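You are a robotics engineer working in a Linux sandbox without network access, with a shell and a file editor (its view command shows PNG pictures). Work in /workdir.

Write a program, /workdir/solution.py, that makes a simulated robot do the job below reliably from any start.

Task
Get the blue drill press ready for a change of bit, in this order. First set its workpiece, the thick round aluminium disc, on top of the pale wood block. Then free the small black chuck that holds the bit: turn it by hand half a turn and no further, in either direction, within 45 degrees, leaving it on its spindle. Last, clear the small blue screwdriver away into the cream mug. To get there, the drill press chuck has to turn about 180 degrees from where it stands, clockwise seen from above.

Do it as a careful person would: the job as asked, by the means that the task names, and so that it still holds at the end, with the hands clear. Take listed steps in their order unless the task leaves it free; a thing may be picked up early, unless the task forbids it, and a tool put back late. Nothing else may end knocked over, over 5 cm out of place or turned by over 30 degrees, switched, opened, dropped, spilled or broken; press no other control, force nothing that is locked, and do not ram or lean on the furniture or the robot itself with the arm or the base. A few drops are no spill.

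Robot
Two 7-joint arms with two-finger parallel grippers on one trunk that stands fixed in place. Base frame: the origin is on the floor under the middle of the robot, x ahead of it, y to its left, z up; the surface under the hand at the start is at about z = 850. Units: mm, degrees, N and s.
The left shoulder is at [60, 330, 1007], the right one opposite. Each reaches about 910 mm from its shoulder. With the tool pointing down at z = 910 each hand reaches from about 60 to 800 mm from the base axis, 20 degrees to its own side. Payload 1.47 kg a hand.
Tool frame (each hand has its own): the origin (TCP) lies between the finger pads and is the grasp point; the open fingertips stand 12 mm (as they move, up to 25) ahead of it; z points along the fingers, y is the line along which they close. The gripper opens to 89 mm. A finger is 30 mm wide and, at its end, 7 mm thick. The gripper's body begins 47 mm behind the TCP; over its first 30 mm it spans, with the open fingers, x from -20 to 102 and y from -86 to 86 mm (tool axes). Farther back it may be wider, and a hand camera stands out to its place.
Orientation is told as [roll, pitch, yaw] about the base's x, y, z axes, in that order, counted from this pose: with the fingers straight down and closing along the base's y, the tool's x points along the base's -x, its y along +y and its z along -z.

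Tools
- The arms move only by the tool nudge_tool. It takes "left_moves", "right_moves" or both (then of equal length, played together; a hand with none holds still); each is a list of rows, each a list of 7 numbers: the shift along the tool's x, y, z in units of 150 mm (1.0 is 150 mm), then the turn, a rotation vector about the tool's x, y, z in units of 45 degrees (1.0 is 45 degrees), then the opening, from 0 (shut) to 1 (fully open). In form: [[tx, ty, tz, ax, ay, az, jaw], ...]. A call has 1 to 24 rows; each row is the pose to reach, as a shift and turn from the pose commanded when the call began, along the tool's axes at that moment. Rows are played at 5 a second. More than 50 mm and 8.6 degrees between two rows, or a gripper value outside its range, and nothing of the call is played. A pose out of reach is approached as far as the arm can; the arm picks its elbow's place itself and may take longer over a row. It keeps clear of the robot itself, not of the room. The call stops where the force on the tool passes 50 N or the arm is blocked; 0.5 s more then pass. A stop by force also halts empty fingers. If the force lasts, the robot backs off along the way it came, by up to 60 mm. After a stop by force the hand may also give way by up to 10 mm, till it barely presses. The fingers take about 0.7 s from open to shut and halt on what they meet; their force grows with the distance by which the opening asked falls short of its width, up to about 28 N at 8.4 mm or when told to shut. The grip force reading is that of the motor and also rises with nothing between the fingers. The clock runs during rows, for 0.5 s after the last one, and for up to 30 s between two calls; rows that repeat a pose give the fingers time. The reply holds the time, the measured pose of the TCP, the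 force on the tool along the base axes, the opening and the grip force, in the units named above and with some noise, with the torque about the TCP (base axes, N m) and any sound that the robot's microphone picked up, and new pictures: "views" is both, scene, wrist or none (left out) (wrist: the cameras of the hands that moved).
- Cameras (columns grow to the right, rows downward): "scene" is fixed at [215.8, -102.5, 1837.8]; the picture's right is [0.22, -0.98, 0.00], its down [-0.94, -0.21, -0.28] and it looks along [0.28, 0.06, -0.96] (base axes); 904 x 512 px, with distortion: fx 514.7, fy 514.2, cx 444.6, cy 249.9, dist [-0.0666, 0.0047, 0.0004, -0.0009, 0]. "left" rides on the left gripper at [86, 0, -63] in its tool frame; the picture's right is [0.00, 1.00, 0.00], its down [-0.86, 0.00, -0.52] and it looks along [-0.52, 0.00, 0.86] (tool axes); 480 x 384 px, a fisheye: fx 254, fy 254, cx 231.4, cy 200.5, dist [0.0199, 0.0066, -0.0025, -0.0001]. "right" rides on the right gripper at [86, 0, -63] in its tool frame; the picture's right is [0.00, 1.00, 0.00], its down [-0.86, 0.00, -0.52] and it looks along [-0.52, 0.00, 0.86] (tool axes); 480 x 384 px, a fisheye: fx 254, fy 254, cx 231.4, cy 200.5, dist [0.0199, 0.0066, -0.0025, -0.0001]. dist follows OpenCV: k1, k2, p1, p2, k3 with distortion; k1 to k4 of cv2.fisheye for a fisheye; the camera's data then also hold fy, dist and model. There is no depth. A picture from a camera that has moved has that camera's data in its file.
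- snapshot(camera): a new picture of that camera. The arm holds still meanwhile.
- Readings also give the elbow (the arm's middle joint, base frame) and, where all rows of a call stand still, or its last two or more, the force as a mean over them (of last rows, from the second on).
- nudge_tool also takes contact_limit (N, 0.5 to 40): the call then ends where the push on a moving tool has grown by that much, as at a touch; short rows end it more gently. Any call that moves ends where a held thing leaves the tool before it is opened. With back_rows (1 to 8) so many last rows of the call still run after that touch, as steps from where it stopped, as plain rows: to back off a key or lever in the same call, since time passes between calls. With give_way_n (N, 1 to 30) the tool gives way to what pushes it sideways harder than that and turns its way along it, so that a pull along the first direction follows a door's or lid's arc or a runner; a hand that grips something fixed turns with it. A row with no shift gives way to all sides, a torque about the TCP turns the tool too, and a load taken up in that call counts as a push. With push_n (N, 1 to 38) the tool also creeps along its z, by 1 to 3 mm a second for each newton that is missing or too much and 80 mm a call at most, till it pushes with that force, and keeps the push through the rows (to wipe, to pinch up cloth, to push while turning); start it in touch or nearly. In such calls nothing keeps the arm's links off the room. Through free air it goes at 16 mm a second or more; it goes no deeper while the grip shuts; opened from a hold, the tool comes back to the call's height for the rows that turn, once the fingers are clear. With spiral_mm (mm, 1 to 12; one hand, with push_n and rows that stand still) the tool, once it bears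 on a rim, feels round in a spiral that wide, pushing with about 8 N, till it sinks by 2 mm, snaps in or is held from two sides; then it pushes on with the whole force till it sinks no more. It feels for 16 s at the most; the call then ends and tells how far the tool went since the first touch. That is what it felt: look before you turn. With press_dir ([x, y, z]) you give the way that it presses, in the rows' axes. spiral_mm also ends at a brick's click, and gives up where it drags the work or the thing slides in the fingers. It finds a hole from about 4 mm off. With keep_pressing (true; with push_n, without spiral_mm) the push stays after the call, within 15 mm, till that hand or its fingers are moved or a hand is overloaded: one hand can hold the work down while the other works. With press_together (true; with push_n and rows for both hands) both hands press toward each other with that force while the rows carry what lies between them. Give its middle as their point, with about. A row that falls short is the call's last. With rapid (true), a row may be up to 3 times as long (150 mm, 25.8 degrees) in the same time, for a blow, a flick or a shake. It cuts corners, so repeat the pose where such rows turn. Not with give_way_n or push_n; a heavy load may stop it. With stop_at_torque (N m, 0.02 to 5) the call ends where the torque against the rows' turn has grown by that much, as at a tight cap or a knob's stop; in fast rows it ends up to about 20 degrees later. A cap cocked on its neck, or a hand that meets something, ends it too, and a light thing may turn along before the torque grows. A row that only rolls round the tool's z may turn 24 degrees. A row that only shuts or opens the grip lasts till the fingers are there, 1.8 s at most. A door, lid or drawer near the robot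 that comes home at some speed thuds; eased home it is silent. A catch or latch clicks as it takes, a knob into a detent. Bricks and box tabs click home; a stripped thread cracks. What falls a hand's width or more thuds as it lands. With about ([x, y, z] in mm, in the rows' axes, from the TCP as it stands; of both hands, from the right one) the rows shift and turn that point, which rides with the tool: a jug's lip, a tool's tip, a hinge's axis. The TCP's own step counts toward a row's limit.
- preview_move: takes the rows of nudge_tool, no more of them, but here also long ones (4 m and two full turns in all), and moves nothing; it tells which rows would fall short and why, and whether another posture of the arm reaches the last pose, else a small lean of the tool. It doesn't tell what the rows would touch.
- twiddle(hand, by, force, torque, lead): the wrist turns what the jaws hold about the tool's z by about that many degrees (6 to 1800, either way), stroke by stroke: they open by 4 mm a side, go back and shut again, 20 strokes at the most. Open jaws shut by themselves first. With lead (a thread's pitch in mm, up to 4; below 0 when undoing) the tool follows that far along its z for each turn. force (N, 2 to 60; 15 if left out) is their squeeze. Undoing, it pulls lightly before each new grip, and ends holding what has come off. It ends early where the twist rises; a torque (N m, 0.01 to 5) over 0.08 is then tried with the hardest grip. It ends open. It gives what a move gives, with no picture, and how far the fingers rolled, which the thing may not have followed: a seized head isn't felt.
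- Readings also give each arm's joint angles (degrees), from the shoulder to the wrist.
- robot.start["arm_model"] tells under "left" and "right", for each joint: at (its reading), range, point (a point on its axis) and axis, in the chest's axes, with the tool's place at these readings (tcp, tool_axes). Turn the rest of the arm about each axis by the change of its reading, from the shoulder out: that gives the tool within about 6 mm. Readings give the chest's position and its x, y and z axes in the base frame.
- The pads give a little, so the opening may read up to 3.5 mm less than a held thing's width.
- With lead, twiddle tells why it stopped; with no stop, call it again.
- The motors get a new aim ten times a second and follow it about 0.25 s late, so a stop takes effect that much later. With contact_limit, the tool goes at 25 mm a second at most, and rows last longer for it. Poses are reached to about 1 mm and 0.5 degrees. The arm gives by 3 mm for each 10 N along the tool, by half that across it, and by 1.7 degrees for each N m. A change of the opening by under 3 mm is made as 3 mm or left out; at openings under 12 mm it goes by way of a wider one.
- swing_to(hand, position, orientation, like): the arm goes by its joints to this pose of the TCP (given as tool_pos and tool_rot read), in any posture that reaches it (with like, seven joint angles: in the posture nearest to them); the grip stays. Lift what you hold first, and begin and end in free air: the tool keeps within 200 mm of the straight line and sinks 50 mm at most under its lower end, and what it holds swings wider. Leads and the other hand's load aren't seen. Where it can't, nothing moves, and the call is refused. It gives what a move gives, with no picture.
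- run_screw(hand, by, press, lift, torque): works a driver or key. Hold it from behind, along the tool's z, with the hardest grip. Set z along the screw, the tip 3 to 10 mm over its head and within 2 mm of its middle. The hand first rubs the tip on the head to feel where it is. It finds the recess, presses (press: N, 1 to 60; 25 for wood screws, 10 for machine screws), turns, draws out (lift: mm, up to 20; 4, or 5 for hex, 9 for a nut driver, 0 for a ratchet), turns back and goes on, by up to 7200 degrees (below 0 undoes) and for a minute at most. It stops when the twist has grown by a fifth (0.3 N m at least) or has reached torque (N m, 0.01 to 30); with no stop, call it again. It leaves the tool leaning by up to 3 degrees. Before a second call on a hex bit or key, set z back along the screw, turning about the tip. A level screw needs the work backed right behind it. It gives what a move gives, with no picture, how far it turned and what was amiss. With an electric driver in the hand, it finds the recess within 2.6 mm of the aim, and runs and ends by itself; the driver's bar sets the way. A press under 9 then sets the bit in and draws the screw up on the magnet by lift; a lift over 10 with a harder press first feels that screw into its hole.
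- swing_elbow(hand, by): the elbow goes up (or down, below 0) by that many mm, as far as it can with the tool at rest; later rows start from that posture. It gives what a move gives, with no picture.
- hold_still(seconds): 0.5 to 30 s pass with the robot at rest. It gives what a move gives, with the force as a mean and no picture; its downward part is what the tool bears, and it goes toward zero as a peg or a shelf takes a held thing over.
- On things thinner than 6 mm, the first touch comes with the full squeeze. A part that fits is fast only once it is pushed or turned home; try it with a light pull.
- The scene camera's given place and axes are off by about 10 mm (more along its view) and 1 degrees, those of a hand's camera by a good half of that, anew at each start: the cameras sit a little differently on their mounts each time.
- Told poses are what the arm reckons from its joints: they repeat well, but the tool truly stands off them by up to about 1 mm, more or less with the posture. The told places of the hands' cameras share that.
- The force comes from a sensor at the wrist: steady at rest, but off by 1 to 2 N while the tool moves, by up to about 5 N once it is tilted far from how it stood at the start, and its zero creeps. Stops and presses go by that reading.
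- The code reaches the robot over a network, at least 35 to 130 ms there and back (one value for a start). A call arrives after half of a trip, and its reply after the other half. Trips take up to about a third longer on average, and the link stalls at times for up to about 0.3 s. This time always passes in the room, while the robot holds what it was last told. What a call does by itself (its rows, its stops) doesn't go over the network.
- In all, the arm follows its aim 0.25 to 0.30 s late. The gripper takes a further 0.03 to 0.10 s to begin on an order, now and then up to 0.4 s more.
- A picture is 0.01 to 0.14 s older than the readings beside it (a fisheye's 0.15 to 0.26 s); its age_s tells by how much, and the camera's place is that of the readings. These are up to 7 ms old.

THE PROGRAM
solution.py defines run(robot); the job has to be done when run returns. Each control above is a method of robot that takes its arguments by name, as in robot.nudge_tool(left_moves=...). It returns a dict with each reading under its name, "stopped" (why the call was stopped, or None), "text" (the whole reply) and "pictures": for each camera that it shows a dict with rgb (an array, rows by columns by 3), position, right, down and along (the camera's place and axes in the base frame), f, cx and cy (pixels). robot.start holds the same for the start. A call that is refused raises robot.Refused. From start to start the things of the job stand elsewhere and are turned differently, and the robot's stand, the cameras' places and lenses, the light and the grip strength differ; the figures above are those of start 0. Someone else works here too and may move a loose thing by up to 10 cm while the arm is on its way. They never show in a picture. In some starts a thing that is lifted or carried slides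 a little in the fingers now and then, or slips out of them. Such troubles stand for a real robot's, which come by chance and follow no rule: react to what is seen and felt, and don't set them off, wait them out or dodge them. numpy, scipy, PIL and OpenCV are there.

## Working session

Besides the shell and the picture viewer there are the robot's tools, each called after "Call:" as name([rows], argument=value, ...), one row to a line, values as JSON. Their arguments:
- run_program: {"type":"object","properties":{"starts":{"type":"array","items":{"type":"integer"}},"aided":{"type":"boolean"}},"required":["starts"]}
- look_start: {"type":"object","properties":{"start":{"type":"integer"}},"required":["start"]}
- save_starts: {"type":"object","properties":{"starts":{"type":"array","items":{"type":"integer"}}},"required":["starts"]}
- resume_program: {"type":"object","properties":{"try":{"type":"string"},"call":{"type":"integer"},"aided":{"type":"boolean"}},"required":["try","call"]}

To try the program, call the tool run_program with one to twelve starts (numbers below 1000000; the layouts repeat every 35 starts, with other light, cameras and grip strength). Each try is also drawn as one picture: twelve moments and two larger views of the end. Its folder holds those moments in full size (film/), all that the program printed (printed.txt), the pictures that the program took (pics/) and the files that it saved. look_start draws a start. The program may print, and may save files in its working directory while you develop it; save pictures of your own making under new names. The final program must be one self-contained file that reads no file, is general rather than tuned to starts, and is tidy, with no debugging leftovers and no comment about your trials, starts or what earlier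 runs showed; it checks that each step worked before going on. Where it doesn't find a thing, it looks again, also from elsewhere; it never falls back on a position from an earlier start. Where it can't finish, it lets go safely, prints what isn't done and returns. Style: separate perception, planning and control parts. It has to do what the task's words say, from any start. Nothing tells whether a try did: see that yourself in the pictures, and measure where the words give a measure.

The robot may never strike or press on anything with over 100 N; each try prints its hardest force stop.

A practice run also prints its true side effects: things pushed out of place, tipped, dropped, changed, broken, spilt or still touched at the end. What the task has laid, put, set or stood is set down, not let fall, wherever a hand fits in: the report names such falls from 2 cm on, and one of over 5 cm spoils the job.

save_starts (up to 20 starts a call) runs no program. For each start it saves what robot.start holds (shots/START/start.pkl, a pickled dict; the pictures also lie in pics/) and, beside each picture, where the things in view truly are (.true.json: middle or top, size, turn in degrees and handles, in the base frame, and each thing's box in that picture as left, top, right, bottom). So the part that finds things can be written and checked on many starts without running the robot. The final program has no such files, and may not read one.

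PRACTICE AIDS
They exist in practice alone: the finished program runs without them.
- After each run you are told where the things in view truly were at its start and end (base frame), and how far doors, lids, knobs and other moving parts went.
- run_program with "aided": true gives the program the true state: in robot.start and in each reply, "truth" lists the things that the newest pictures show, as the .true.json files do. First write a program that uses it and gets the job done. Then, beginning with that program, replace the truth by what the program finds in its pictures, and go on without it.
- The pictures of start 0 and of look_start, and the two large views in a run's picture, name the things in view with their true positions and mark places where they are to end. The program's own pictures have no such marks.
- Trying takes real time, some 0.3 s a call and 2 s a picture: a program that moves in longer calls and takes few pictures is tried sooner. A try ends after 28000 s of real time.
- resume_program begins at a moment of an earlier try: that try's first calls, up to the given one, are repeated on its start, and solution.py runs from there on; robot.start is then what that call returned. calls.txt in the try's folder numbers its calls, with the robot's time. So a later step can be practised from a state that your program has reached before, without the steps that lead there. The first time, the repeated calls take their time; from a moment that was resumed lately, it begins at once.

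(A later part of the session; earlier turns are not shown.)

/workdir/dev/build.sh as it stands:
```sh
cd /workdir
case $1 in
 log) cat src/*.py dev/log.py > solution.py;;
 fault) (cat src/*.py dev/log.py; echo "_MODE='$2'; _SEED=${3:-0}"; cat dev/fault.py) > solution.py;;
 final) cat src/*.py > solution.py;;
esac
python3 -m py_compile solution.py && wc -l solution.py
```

Call:
run_program(starts=[100,101,102,103,104,105,106,107,108,109,110,111])

```text
start 100: the program ran to its end; ended at 252 s after 165 calls; force stops 0; side effects: none; picture: runs/030_start100/film.png
truly, at the start (base frame, mm): aluminium paperweight middle [840.0, -80.0, 897.0], turned 90.0 degrees; wood block middle [653.0, -316.0, 871.0], turned 172.0 degrees; drill press chuck middle [840.0, -80.0, 1002.0], turned to 0.0 degrees (shut 0.0, open 360.0); trimmer screwdriver middle [665.0, -92.0, 856.0], turned -86.0 degrees; mug middle [688.0, 250.0, 897.0], turned -51.0 degrees; pliers middle [557.0, 282.0, 858.0], turned 95.0 degrees; drill press power switch middle [788.0, -80.0, 1142.0], turned to -24.0 degrees (shut -24.0, open 24.0)
truly, at the end (base frame, mm): aluminium paperweight middle [653.0, -318.0, 905.0], turned 57.0 degrees; wood block middle [653.0, -316.0, 871.0], turned 172.0 degrees; drill press chuck middle [840.0, -80.0, 1002.0], turned to 166.0 degrees (shut 0.0, open 360.0); trimmer screwdriver middle [677.0, 267.0, 906.0], turned -132.0 degrees; mug middle [688.0, 250.0, 897.0], turned -51.0 degrees
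truly, parts that move: drill press chuck turns from 0 (shut) to 360 (open) degrees: 0 at the start, -14.9 to 166 on the way, 166 at the end; drill press power switch turns from -24 (shut) to 24 (open) degrees: -24 at the start, -24 to -24 on the way, -24 at the end; drill press feed handle slides from 0 (shut) to 52 (open) mm: -0 at the start, -0 to -0 on the way, -0 at the end; hot air stand power switch turns from -24 (shut) to 24 (open) degrees: -24 at the start, -24 to -24 on the way, -24 at the end; hot air stand heat knob turns from 65 (shut) to 205 (open) degrees: 65 at the start, 65 to 65 on the way, 65 at the end
Done.
calls 165 cpu 30 turned 180

start 101: the program ran to its end; ended at 256 s after 162 calls; force stops 0; side effects: none; picture: runs/030_start101/film.png
truly, at the start (base frame, mm): aluminium paperweight middle [740.0, 20.0, 897.0], turned 90.0 degrees; wood block middle [510.0, -171.0, 871.0], turned 62.0 degrees; drill press chuck middle [740.0, 20.0, 1002.0], turned to 0.0 degrees (shut 0.0, open 360.0); trimmer screwdriver middle [468.0, -30.0, 856.0], turned -25.0 degrees; mug middle [728.0, 201.0, 897.0], turned -3.0 degrees; drill press power switch middle [688.0, 20.0, 1142.0], turned to -24.0 degrees (shut -24.0, open 24.0); pliers middle [458.0, 382.0, 858.0], turned 95.0 degrees; drill press feed handle middle [702.0, -10.0, 1060.0], slid to -0.0 (shut 0.0, open 52.0); jack adapter middle [629.0, 245.0, 854.0], turned 127.0 degrees
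truly, at the end (base frame, mm): aluminium paperweight middle [512.0, -172.0, 905.0], turned 39.0 degrees; wood block middle [510.0, -171.0, 871.0], turned 62.0 degrees; drill press chuck middle [740.0, 20.0, 1002.0], turned to 165.0 degrees (shut 0.0, open 360.0); trimmer screwdriver middle [708.0, 207.0, 907.0], turned -131.0 degrees; mug middle [728.0, 201.0, 897.0], turned -3.0 degrees
truly, parts that move: drill press chuck turns from 0 (shut) to 360 (open) degrees: 0 at the start, -14.9 to 165 on the way, 165 at the end; drill press power switch turns from -24 (shut) to 24 (open) degrees: -24 at the start, -24 to -24 on the way, -24 at the end; drill press feed handle slides from 0 (shut) to 52 (open) mm: -0 at the start, -0 to -0 on the way, -0 at the end; hot air stand heat knob turns from 65 (shut) to 205 (open) degrees: 65 at the start, 65 to 65 on the way, 65 at the end; hot air stand power switch turns from -24 (shut) to 24 (open) degrees: -24 at the start, -24 to -24 on the way, -24 at the end
Done.
calls 162 cpu 30 turned 180

start 102: the program ran to its end; ended at 263 s after 161 calls; force stops 0; side effects: none; picture: runs/030_start102/film.png
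truly, at the start (base frame, mm): aluminium paperweight middle [790.0, -130.0, 897.0], turned 90.0 degrees; wood block middle [491.0, -180.0, 871.0], turned -174.0 degrees; drill press chuck middle [790.0, -130.0, 1002.0], turned to 0.0 degrees (shut 0.0, open 360.0); trimmer screwdriver middle [495.0, 83.0, 856.0], turned -172.0 degrees; mug middle [628.0, 194.0, 897.0], turned 79.0 degrees; drill press power switch middle [738.0, -130.0, 1142.0], turned to -24.0 degrees (shut -24.0, open 24.0); pliers middle [508.0, 232.0, 858.0], turned 95.0 degrees; drill press feed handle middle [752.0, -160.0, 1060.0], slid to -0.0 (shut 0.0, open 52.0)
truly, at the end (base frame, mm): aluminium paperweight middle [491.0, -181.0, 905.0], turned 46.0 degrees; wood block middle [491.0, -180.0, 871.0], turned -174.0 degrees; drill press chuck middle [790.0, -130.0, 1002.0], turned to 180.1 degrees (shut 0.0, open 360.0); trimmer screwdriver middle [630.0, 174.0, 908.0], turned -131.0 degrees; mug middle [628.0, 194.0, 897.0], turned 79.0 degrees
truly, parts that move: drill press chuck turns from 0 (shut) to 360 (open) degrees: 0 at the start, -0.1 to 180.1 on the way, 180.1 at the end; drill press power switch turns from -24 (shut) to 24 (open) degrees: -24 at the start, -24 to -24 on the way, -24 at the end; drill press feed handle slides from 0 (shut) to 52 (open) mm: -0 at the start, -0 to -0 on the way, -0 at the end; hot air stand heat knob turns from 65 (shut) to 205 (open) degrees: 65 at the start, 65 to 65 on the way, 65 at the end; hot air stand power switch turns from -24 (shut) to 24 (open) degrees: -24 at the start, -24 to -24 on the way, -24 at the end
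Done.
calls 161 cpu 31 turned 180

start 103: the program ran to its end; ended at 241 s after 165 calls; force stops 0; side effects: none; picture: runs/030_start103/film.png
truly, at the start (base frame, mm): aluminium paperweight middle [690.0, -130.0, 897.0], turned 90.0 degrees; wood block middle [463.0, -303.0, 871.0], turned 86.0 degrees; drill press chuck middle [690.0, -130.0, 1002.0], turned to 0.0 degrees (shut 0.0, open 360.0); trimmer screwdriver middle [391.0, -46.0, 856.0], turned 98.0 degrees; mug middle [564.0, 264.0, 897.0], turned -91.0 degrees; drill press power switch middle [638.0, -130.0, 1142.0], turned to -24.0 degrees (shut -24.0, open 24.0); drill press feed handle middle [652.0, -160.0, 1060.0], slid to -0.0 (shut 0.0, open 52.0); pliers middle [408.0, 232.0, 858.0], turned 95.0 degrees
truly, at the end (base frame, mm): aluminium paperweight middle [465.0, -304.0, 905.0], turned 50.0 degrees; wood block middle [463.0, -303.0, 871.0], turned 85.0 degrees; drill press chuck middle [690.0, -130.0, 1002.0], turned to 185.1 degrees (shut 0.0, open 360.0); trimmer screwdriver middle [564.0, 286.0, 906.0], turned -149.0 degrees; mug middle [564.0, 264.0, 897.0], turned -91.0 degrees; duster middle [402.0, 703.0, 851.0], its own corners [[470.0, 628.0, 851.0], [464.0, 776.0, 852.0], [337.0, 775.0, 851.0], [343.0, 627.0, 851.0]], 100% lying open
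truly, parts that move: drill press chuck turns from 0 (shut) to 360 (open) degrees: 0 at the start, 0 to 185.1 on the way, 185.1 at the end; drill press power switch turns from -24 (shut) to 24 (open) degrees: -24 at the start, -24 to -24 on the way, -24 at the end; drill press feed handle slides from 0 (shut) to 52 (open) mm: -0 at the start, -0 to -0 on the way, -0 at the end; hot air stand heat knob turns from 65 (shut) to 205 (open) degrees: 65 at the start, 65 to 65 on the way, 65 at the end; soldering station heat knob turns from 65 (shut) to 205 (open) degrees: 65 at the start, 65 to 65 on the way, 65 at the end; hot air stand power switch turns from -24 (shut) to 24 (open) degrees: -24 at the start, -24 to -24 on the way, -24 at the end
Done.
calls 165 cpu 29 turned 180

start 104: the program ran to its end; ended at 244 s after 168 calls; force stops 0; side effects: none; picture: runs/030_start104/film.png
truly, at the start (base frame, mm): aluminium paperweight middle [890.0, -30.0, 897.0], turned 90.0 degrees; wood block middle [585.0, -144.0, 871.0], turned 52.0 degrees; drill press chuck middle [890.0, -30.0, 1002.0], turned to 0.0 degrees (shut 0.0, open 360.0); trimmer screwdriver middle [605.0, 166.0, 856.0], turned -105.0 degrees; mug middle [817.0, 102.0, 897.0], turned -166.0 degrees
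truly, at the end (base frame, mm): aluminium paperweight middle [587.0, -145.0, 905.0], turned 49.0 degrees; wood block middle [585.0, -144.0, 871.0], turned 52.0 degrees; drill press chuck middle [890.0, -30.0, 1002.0], turned to 181.0 degrees (shut 0.0, open 360.0); trimmer screwdriver middle [835.0, 107.0, 906.0], turned -163.0 degrees; mug middle [817.0, 102.0, 897.0], turned -166.0 degrees
truly, parts that move: drill press chuck turns from 0 (shut) to 360 (open) degrees: 0 at the start, 0 to 181.1 on the way, 181 at the end; drill press power switch turns from -24 (shut) to 24 (open) degrees: -24 at the start, -24 to -24 on the way, -24 at the end; drill press feed handle slides from 0 (shut) to 52 (open) mm: -0 at the start, -0 to -0 on the way, -0 at the end; hot air stand heat knob turns from 65 (shut) to 205 (open) degrees: 65 at the start, 65 to 65 on the way, 65 at the end; hot air stand power switch turns from -24 (shut) to 24 (open) degrees: -24 at the start, -24 to -24 on the way, -24 at the end
Done.
calls 168 cpu 29 turned 171

start 105: the program ran to its end; ended at 250 s after 162 calls; force stops 0; side effects: none; picture: runs/030_start105/film.png
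truly, at the start (base frame, mm): aluminium paperweight middle [690.0, -130.0, 897.0], turned 90.0 degrees; wood block middle [406.0, -131.0, 871.0], turned 162.0 degrees; drill press chuck middle [690.0, -130.0, 1002.0], turned to 0.0 degrees (shut 0.0, open 360.0); trimmer screwdriver middle [547.0, -237.0, 856.0], turned -29.0 degrees; mug middle [544.0, 200.0, 897.0], turned 97.0 degrees; drill press power switch middle [639.0, -130.0, 1142.0], turned to -24.0 degrees (shut -24.0, open 24.0); pliers middle [407.0, 232.0, 858.0], turned 95.0 degrees; drill press feed handle middle [652.0, -159.0, 1060.0], slid to -0.0 (shut 0.0, open 52.0); jack adapter middle [579.0, 95.0, 854.0], turned 127.0 degrees; brass tip cleaner middle [530.0, 390.0, 870.0], turned 90.0 degrees
truly, at the end (base frame, mm): aluminium paperweight middle [406.0, -132.0, 905.0], turned 40.0 degrees; wood block middle [406.0, -131.0, 871.0], turned 162.0 degrees; drill press chuck middle [690.0, -130.0, 1002.0], turned to 190.2 degrees (shut 0.0, open 360.0); trimmer screwdriver middle [547.0, 184.0, 907.0], turned -138.0 degrees; mug middle [544.0, 200.0, 897.0], turned 97.0 degrees; duster middle [401.0, 703.0, 851.0], its own corners [[470.0, 628.0, 851.0], [464.0, 776.0, 852.0], [336.0, 775.0, 851.0], [343.0, 627.0, 851.0]], 100% lying open
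truly, parts that move: drill press chuck turns from 0 (shut) to 360 (open) degrees: 0 at the start, 0 to 190.2 on the way, 190.2 at the end; drill press power switch turns from -24 (shut) to 24 (open) degrees: -24 at the start, -24 to -24 on the way, -24 at the end; drill press feed handle slides from 0 (shut) to 52 (open) mm: -0 at the start, -0 to -0 on the way, -0 at the end; soldering station heat knob turns from 65 (shut) to 205 (open) degrees: 65 at the start, 65 to 65 on the way, 65 at the end; hot air stand heat knob turns from 65 (shut) to 205 (open) degrees: 65 at the start, 65 to 65 on the way, 65 at the end; hot air stand power switch turns from -24 (shut) to 24 (open) degrees: -24 at the start, -24 to -24 on the way, -24 at the end; soldering station power switch turns from -24 (shut) to 24 (open) degrees: -24 at the start, -24 to -24 on the way, -24 at the end
Done.
calls 162 cpu 30 turned 180

start 106: the program ran to its end; ended at 250 s after 164 calls; force stops 0; side effects: none; picture: runs/030_start106/film.png
truly, at the start (base frame, mm): aluminium paperweight middle [790.0, -130.0, 897.0], turned 90.0 degrees; wood block middle [627.0, -260.0, 871.0], turned 53.0 degrees; drill press chuck middle [790.0, -130.0, 1002.0], turned to 0.0 degrees (shut 0.0, open 360.0); trimmer screwdriver middle [662.0, -9.0, 856.0], turned 23.0 degrees; mug middle [617.0, 261.0, 897.0], turned -12.0 degrees; pliers middle [507.0, 232.0, 858.0], turned 95.0 degrees; drill press power switch middle [739.0, -130.0, 1142.0], turned to -24.0 degrees (shut -24.0, open 24.0); drill press feed handle middle [752.0, -159.0, 1060.0], slid to -0.0 (shut 0.0, open 52.0)
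truly, at the end (base frame, mm): aluminium paperweight middle [627.0, -258.0, 905.0], turned 66.0 degrees; wood block middle [627.0, -260.0, 871.0], turned 53.0 degrees; drill press chuck middle [790.0, -130.0, 1002.0], turned to 180.4 degrees (shut 0.0, open 360.0); trimmer screwdriver middle [603.0, 265.0, 906.0], turned 136.0 degrees; mug middle [617.0, 261.0, 897.0], turned -12.0 degrees
truly, parts that move: drill press chuck turns from 0 (shut) to 360 (open) degrees: 0 at the start, 0 to 180.4 on the way, 180.4 at the end; drill press power switch turns from -24 (shut) to 24 (open) degrees: -24 at the start, -24 to -24 on the way, -24 at the end; drill press feed handle slides from 0 (shut) to 52 (open) mm: -0 at the start, -0 to -0 on the way, -0 at the end; hot air stand heat knob turns from 65 (shut) to 205 (open) degrees: 65 at the start, 65 to 65 on the way, 65 at the end; hot air stand power switch turns from -24 (shut) to 24 (open) degrees: -24 at the start, -24 to -24 on the way, -24 at the end; soldering station heat knob turns from 65 (shut) to 205 (open) degrees: 65 at the start, 65 to 65 on the way, 65 at the end
Done.
calls 164 cpu 37 turned 180

start 107: the program ran to its end; ended at 342 s after 215 calls; force stops 0; side effects: none; picture: runs/030_start107/film.png
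truly, at the start (base frame, mm): aluminium paperweight middle [640.0, 20.0, 897.0], turned 90.0 degrees; wood block middle [435.0, -195.0, 871.0], turned 162.0 degrees; drill press chuck middle [640.0, 20.0, 1002.0], turned to 0.0 degrees (shut 0.0, open 360.0); trimmer screwdriver middle [356.0, -43.0, 856.0], turned 23.0 degrees; mug middle [494.0, 406.0, 897.0], turned 11.0 degrees; drill press power switch middle [588.0, 20.0, 1142.0], turned to -24.0 degrees (shut -24.0, open 24.0); drill press feed handle middle [602.0, -10.0, 1060.0], slid to -0.0 (shut 0.0, open 52.0); pliers middle [358.0, 382.0, 858.0], turned 95.0 degrees; jack adapter middle [529.0, 245.0, 854.0], turned 127.0 degrees; wire offcut middle [401.0, 480.0, 852.0], turned -105.0 degrees
truly, at the end (base frame, mm): aluminium paperweight middle [435.0, -196.0, 905.0], turned 87.0 degrees; wood block middle [435.0, -195.0, 871.0], turned 162.0 degrees; drill press chuck middle [640.0, 20.0, 1002.0], turned to 175.6 degrees (shut 0.0, open 360.0); trimmer screwdriver middle [480.0, 405.0, 907.0], turned 140.0 degrees; mug middle [494.0, 406.0, 897.0], turned 11.0 degrees; wire offcut middle [401.0, 480.0, 852.0], turned -105.0 degrees; brass tip cleaner middle [480.0, 540.0, 870.0], turned 90.0 degrees; pliers middle [358.0, 382.0, 858.0], turned 95.0 degrees; soldering iron middle [574.0, 630.0, 895.0], turned 0.0 degrees; soldering iron cord middle [489.0, 699.0, 858.0]
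truly, parts that move: drill press chuck turns from 0 (shut) to 360 (open) degrees: 0 at the start, -4.8 to 175.6 on the way, 175.6 at the end; drill press power switch turns from -24 (shut) to 24 (open) degrees: -24 at the start, -24 to -24 on the way, -24 at the end; drill press feed handle slides from 0 (shut) to 52 (open) mm: -0 at the start, -0 to -0 on the way, -0 at the end; hot air stand heat knob turns from 65 (shut) to 205 (open) degrees: 65 at the start, 65 to 65 on the way, 65 at the end; hot air stand power switch turns from -24 (shut) to 24 (open) degrees: -24 at the start, -24 to -24 on the way, -24 at the end
move_disc: the disc slipped out
  found 69 disc [617.  28. 897.]
move_disc: the disc slipped out
  found 90 disc [489. -90. 862.]
Done.
calls 215 cpu 45 turned 180

start 108: the program ran to its end; ended at 246 s after 163 calls; force stops 0; side effects: none; picture: runs/030_start108/film.png
truly, at the start (base frame, mm): aluminium paperweight middle [640.0, -130.0, 897.0], turned 90.0 degrees; wood block middle [444.0, -334.0, 871.0], turned 120.0 degrees; drill press chuck middle [640.0, -130.0, 1002.0], turned to 0.0 degrees (shut 0.0, open 360.0); trimmer screwdriver middle [481.0, -146.0, 856.0], turned -145.0 degrees; mug middle [506.0, 262.0, 897.0], turned 155.0 degrees; drill press power switch middle [589.0, -130.0, 1142.0], turned to -24.0 degrees (shut -24.0, open 24.0); drill press feed handle middle [602.0, -159.0, 1060.0], slid to -0.0 (shut 0.0, open 52.0); pliers middle [357.0, 232.0, 858.0], turned 95.0 degrees; jack adapter middle [529.0, 95.0, 854.0], turned 127.0 degrees; wire offcut middle [401.0, 331.0, 852.0], turned -105.0 degrees
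truly, at the end (base frame, mm): aluminium paperweight middle [446.0, -335.0, 905.0], turned 46.0 degrees; wood block middle [444.0, -334.0, 871.0], turned 120.0 degrees; drill press chuck middle [640.0, -130.0, 1002.0], turned to 190.4 degrees (shut 0.0, open 360.0); trimmer screwdriver middle [523.0, 254.0, 906.0], turned -166.0 degrees; mug middle [506.0, 262.0, 897.0], turned 155.0 degrees; duster middle [351.0, 703.0, 851.0], its own corners [[420.0, 628.0, 851.0], [414.0, 776.0, 852.0], [286.0, 775.0, 851.0], [293.0, 627.0, 851.0]], 100% lying open; soldering iron cord middle [489.0, 549.0, 858.0]; board holder middle [500.0, 710.0, 877.0], turned -90.0 degrees
truly, parts that move: drill press chuck turns from 0 (shut) to 360 (open) degrees: 0 at the start, 0 to 190.4 on the way, 190.4 at the end; drill press power switch turns from -24 (shut) to 24 (open) degrees: -24 at the start, -24 to -24 on the way, -24 at the end; drill press feed handle slides from 0 (shut) to 52 (open) mm: -0 at the start, -0 to -0 on the way, -0 at the end; hot air stand heat knob turns from 65 (shut) to 205 (open) degrees: 65 at the start, 65 to 65 on the way, 65 at the end; soldering station heat knob turns from 65 (shut) to 205 (open) degrees: 65 at the start, 65 to 65 on the way, 65 at the end; hot air stand power switch turns from -24 (shut) to 24 (open) degrees: -24 at the start, -24 to -24 on the way, -24 at the end
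Done.
calls 163 cpu 28 turned 180

start 109: the program ran to its end; ended at 291 s after 189 calls; force stops 0; side effects: none; picture: runs/030_start109/film.png
truly, at the start (base frame, mm): aluminium paperweight middle [790.0, -130.0, 897.0], turned 90.0 degrees; wood block middle [551.0, -290.0, 871.0], turned 83.0 degrees; drill press chuck middle [790.0, -130.0, 1002.0], turned to 0.0 degrees (shut 0.0, open 360.0); trimmer screwdriver middle [718.0, 10.0, 856.0], turned -174.0 degrees; mug middle [653.0, 246.0, 897.0], turned 95.0 degrees; drill press power switch middle [738.0, -130.0, 1142.0], turned to -24.0 degrees (shut -24.0, open 24.0); pliers middle [508.0, 232.0, 858.0], turned 95.0 degrees; drill press feed handle middle [752.0, -160.0, 1060.0], slid to -0.0 (shut 0.0, open 52.0)
truly, at the end (base frame, mm): aluminium paperweight middle [554.0, -291.0, 905.0], turned 37.0 degrees; wood block middle [551.0, -290.0, 871.0], turned 83.0 degrees; drill press chuck middle [790.0, -130.0, 1002.0], turned to 185.0 degrees (shut 0.0, open 360.0); trimmer screwdriver middle [656.0, 224.0, 907.0], turned 176.0 degrees; mug middle [652.0, 246.0, 897.0], turned 95.0 degrees
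truly, parts that move: drill press chuck turns from 0 (shut) to 360 (open) degrees: 0 at the start, 0 to 185 on the way, 185 at the end; drill press power switch turns from -24 (shut) to 24 (open) degrees: -24 at the start, -24 to -24 on the way, -24 at the end; drill press feed handle slides from 0 (shut) to 52 (open) mm: -0 at the start, -0 to -0 on the way, -0 at the end; hot air stand heat knob turns from 65 (shut) to 205 (open) degrees: 65 at the start, 65 to 65 on the way, 65 at the end; hot air stand power switch turns from -24 (shut) to 24 (open) degrees: -24 at the start, -24 to -24 on the way, -24 at the end
move_disc: the disc slipped out
  found 72 disc [ 665. -118.  862.]
  swing carry
Done.
calls 189 cpu 43 turned 180

start 110: the program ran to its end; ended at 289 s after 188 calls; force stops 0; side effects: none; picture: runs/030_start110/film.png
truly, at the start (base frame, mm): aluminium paperweight middle [790.0, -130.0, 897.0], turned 90.0 degrees; wood block middle [680.0, -276.0, 873.0], turned -159.0 degrees; drill press chuck middle [790.0, -130.0, 1002.0], turned to 0.0 degrees (shut 0.0, open 360.0); trimmer screwdriver middle [600.0, -154.0, 856.0], turned 145.0 degrees; mug middle [604.0, 227.0, 897.0], turned -95.0 degrees; pliers middle [507.0, 232.0, 858.0], turned 95.0 degrees; drill press power switch middle [739.0, -130.0, 1142.0], turned to -24.0 degrees (shut -24.0, open 24.0)
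truly, at the end (base frame, mm): aluminium paperweight middle [682.0, -277.0, 906.0], turned 99.0 degrees; wood block middle [680.0, -276.0, 873.0], turned -159.0 degrees; drill press chuck middle [790.0, -130.0, 1002.0], turned to 180.2 degrees (shut 0.0, open 360.0); trimmer screwdriver middle [608.0, 244.0, 907.0], turned -170.0 degrees; mug middle [604.0, 227.0, 897.0], turned -95.0 degrees
truly, parts that move: drill press chuck turns from 0 (shut) to 360 (open) degrees: 0 at the start, -0.1 to 180.2 on the way, 180.2 at the end; drill press power switch turns from -24 (shut) to 24 (open) degrees: -24 at the start, -24 to -24 on the way, -24 at the end; drill press feed handle slides from 0 (shut) to 52 (open) mm: -0 at the start, -0 to -0 on the way, -0 at the end; hot air stand heat knob turns from 65 (shut) to 205 (open) degrees: 65 at the start, 65 to 65 on the way, 65 at the end; hot air stand power switch turns from -24 (shut) to 24 (open) degrees: -24 at the start, -24 to -24 on the way, -24 at the end; top pedestal drawer slides from 0 (shut) to 455 (open) mm: 0 at the start, 0 to 0 on the way, 0 at the end
Done.
calls 188 cpu 49 turned 180

start 111: the program ran to its end; ended at 233 s after 158 calls; force stops 0; side effects: none; picture: runs/030_start111/film.png
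truly, at the start (base frame, mm): aluminium paperweight middle [640.0, -180.0, 897.0], turned 90.0 degrees; wood block middle [428.0, -196.0, 871.0], turned 113.0 degrees; drill press chuck middle [640.0, -180.0, 1002.0], turned to 0.0 degrees (shut 0.0, open 360.0); trimmer screwdriver middle [430.0, -35.0, 856.0], turned 80.0 degrees; mug middle [469.0, 139.0, 897.0], turned -91.0 degrees; drill press power switch middle [589.0, -180.0, 1142.0], turned to -24.0 degrees (shut -24.0, open 24.0); drill press feed handle middle [602.0, -209.0, 1060.0], slid to -0.0 (shut 0.0, open 52.0); pliers middle [357.0, 182.0, 858.0], turned 95.0 degrees; jack adapter middle [529.0, 45.0, 854.0], turned 127.0 degrees; brass tip cleaner middle [480.0, 340.0, 870.0], turned 90.0 degrees
truly, at the end (base frame, mm): aluminium paperweight middle [428.0, -196.0, 905.0], turned 60.0 degrees; wood block middle [428.0, -196.0, 871.0], turned 113.0 degrees; drill press chuck middle [640.0, -180.0, 1002.0], turned to 189.4 degrees (shut 0.0, open 360.0); trimmer screwdriver middle [471.0, 161.0, 907.0], turned -174.0 degrees; mug middle [469.0, 139.0, 897.0], turned -91.0 degrees; duster middle [351.0, 653.0, 851.0], its own corners [[420.0, 578.0, 851.0], [414.0, 726.0, 852.0], [286.0, 725.0, 851.0], [293.0, 577.0, 851.0]], 100% lying open; board holder middle [500.0, 660.0, 877.0], turned -90.0 degrees; soldering iron cord middle [489.0, 499.0, 858.0]
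truly, parts that move: drill press chuck turns from 0 (shut) to 360 (open) degrees: 0 at the start, 0 to 189.4 on the way, 189.4 at the end; drill press power switch turns from -24 (shut) to 24 (open) degrees: -24 at the start, -24 to -24 on the way, -24 at the end; drill press feed handle slides from 0 (shut) to 52 (open) mm: -0 at the start, -0 to -0 on the way, -0 at the end; hot air stand heat knob turns from 65 (shut) to 205 (open) degrees: 65 at the start, 65 to 65 on the way, 65 at the end; hot air stand power switch turns from -24 (shut) to 24 (open) degrees: -24 at the start, -24 to -24 on the way, -24 at the end; soldering station heat knob turns from 65 (shut) to 205 (open) degrees: 65 at the start, 65 to 65 on the way, 65 at the end
Done.
calls 158 cpu 30 turned 180
```

View /workdir/runs/030_start107/film.png

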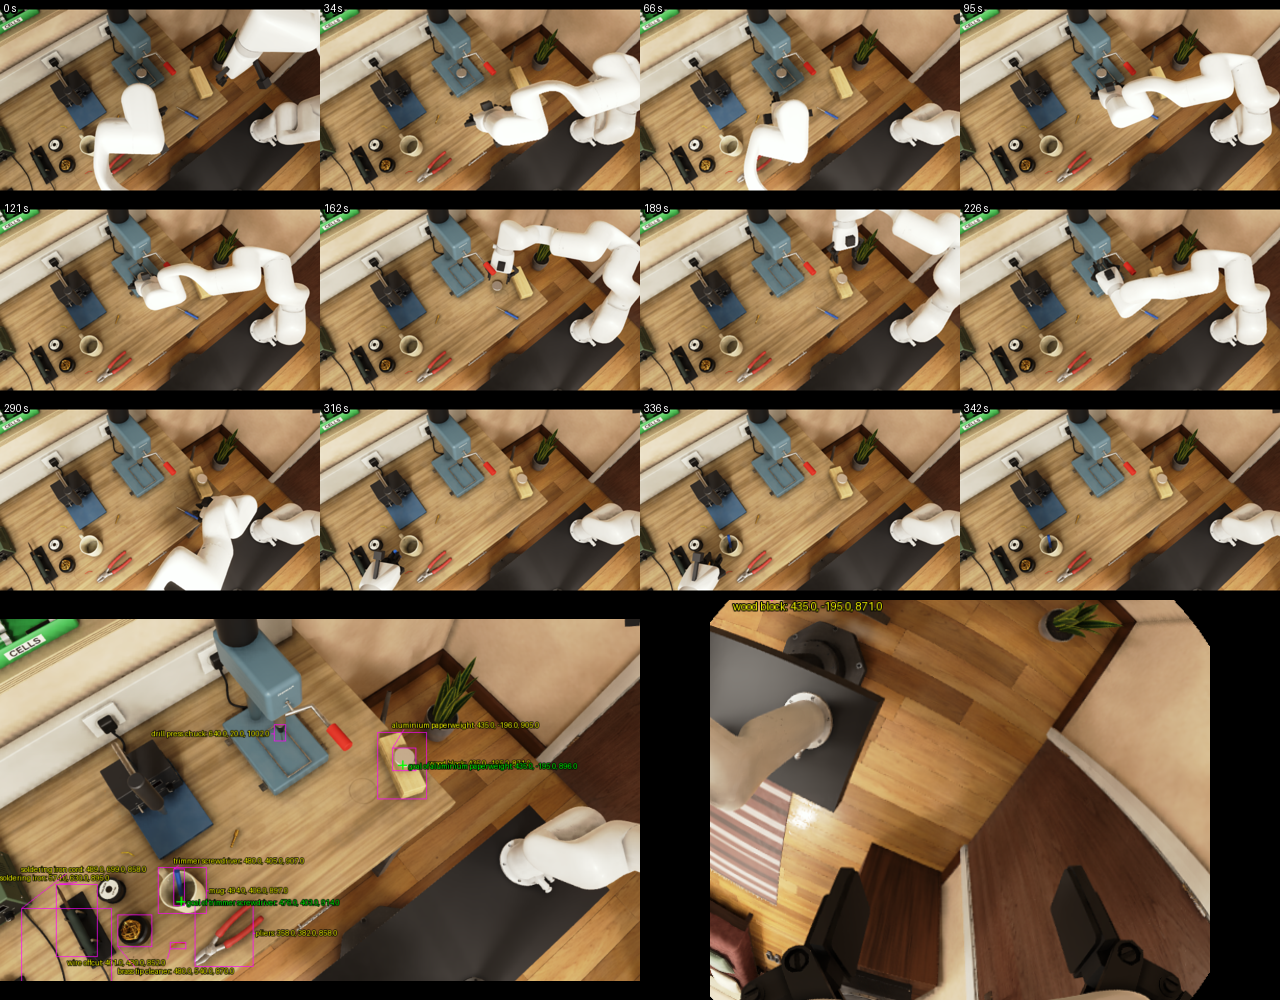

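```bash
cd /workdir && bash dev/build.sh final && grep -nE "open\(|pickle|truth|import |print\(" solution.py; grep -n "#" solution.py | grep -v "====" | cut -c1-150; md5sum solution.py
```

```text
2028 solution.py
6:import functools
7:import itertools
8:import warnings
9:from dataclasses import dataclass, field, replace
11:import cv2
12:import numpy as np
13:from scipy import ndimage
14:from scipy.sparse.csgraph import dijkstra
15:from scipy.spatial.transform import Rotation
1629:        print("Not done: " + "; ".join(words for words, _ in steps) if steps else "Done.")
1639:                print(f"{step.__name__}: {trouble}")
18:# Geometry
122:# Shapes of the things
245:# The origin of the press is on the bench under its spindle, with x towards the column.
265:# Spaces in the press's frame that the arms keep out of: behind and above it, and, before they have looked, wherever
266:# things may stand.
271:# The mug's handle is on its x side.
276:# The screwdriver's origin is the middle of its handle, with x towards the tip.
281:# Where its handle may stand out of the mug, in the mug's frame.
286:# Balls (x, y, z, radius) that fill the things which are carried.
295:# The robot's body
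421:# Perception
424:# A tint is log brightness, log red over green and log blue over green, each counted from the wood of the bench.
426:PAINTS = {  # tint and its spread
540:# ---- Fitting shapes to the edges in pictures ----
630:# ---- Searching ----
841:# ---- Keeping track ----
983:# Planning
1484:# Control
1589:# The job
1642:    # ---- Getting about ----
1751:    # ---- Looking ----
1797:    # ---- Picking and placing ----
1907:    # ---- The steps ----
5730fc11a0e35f8948c0809eccff0834  solution.py
```

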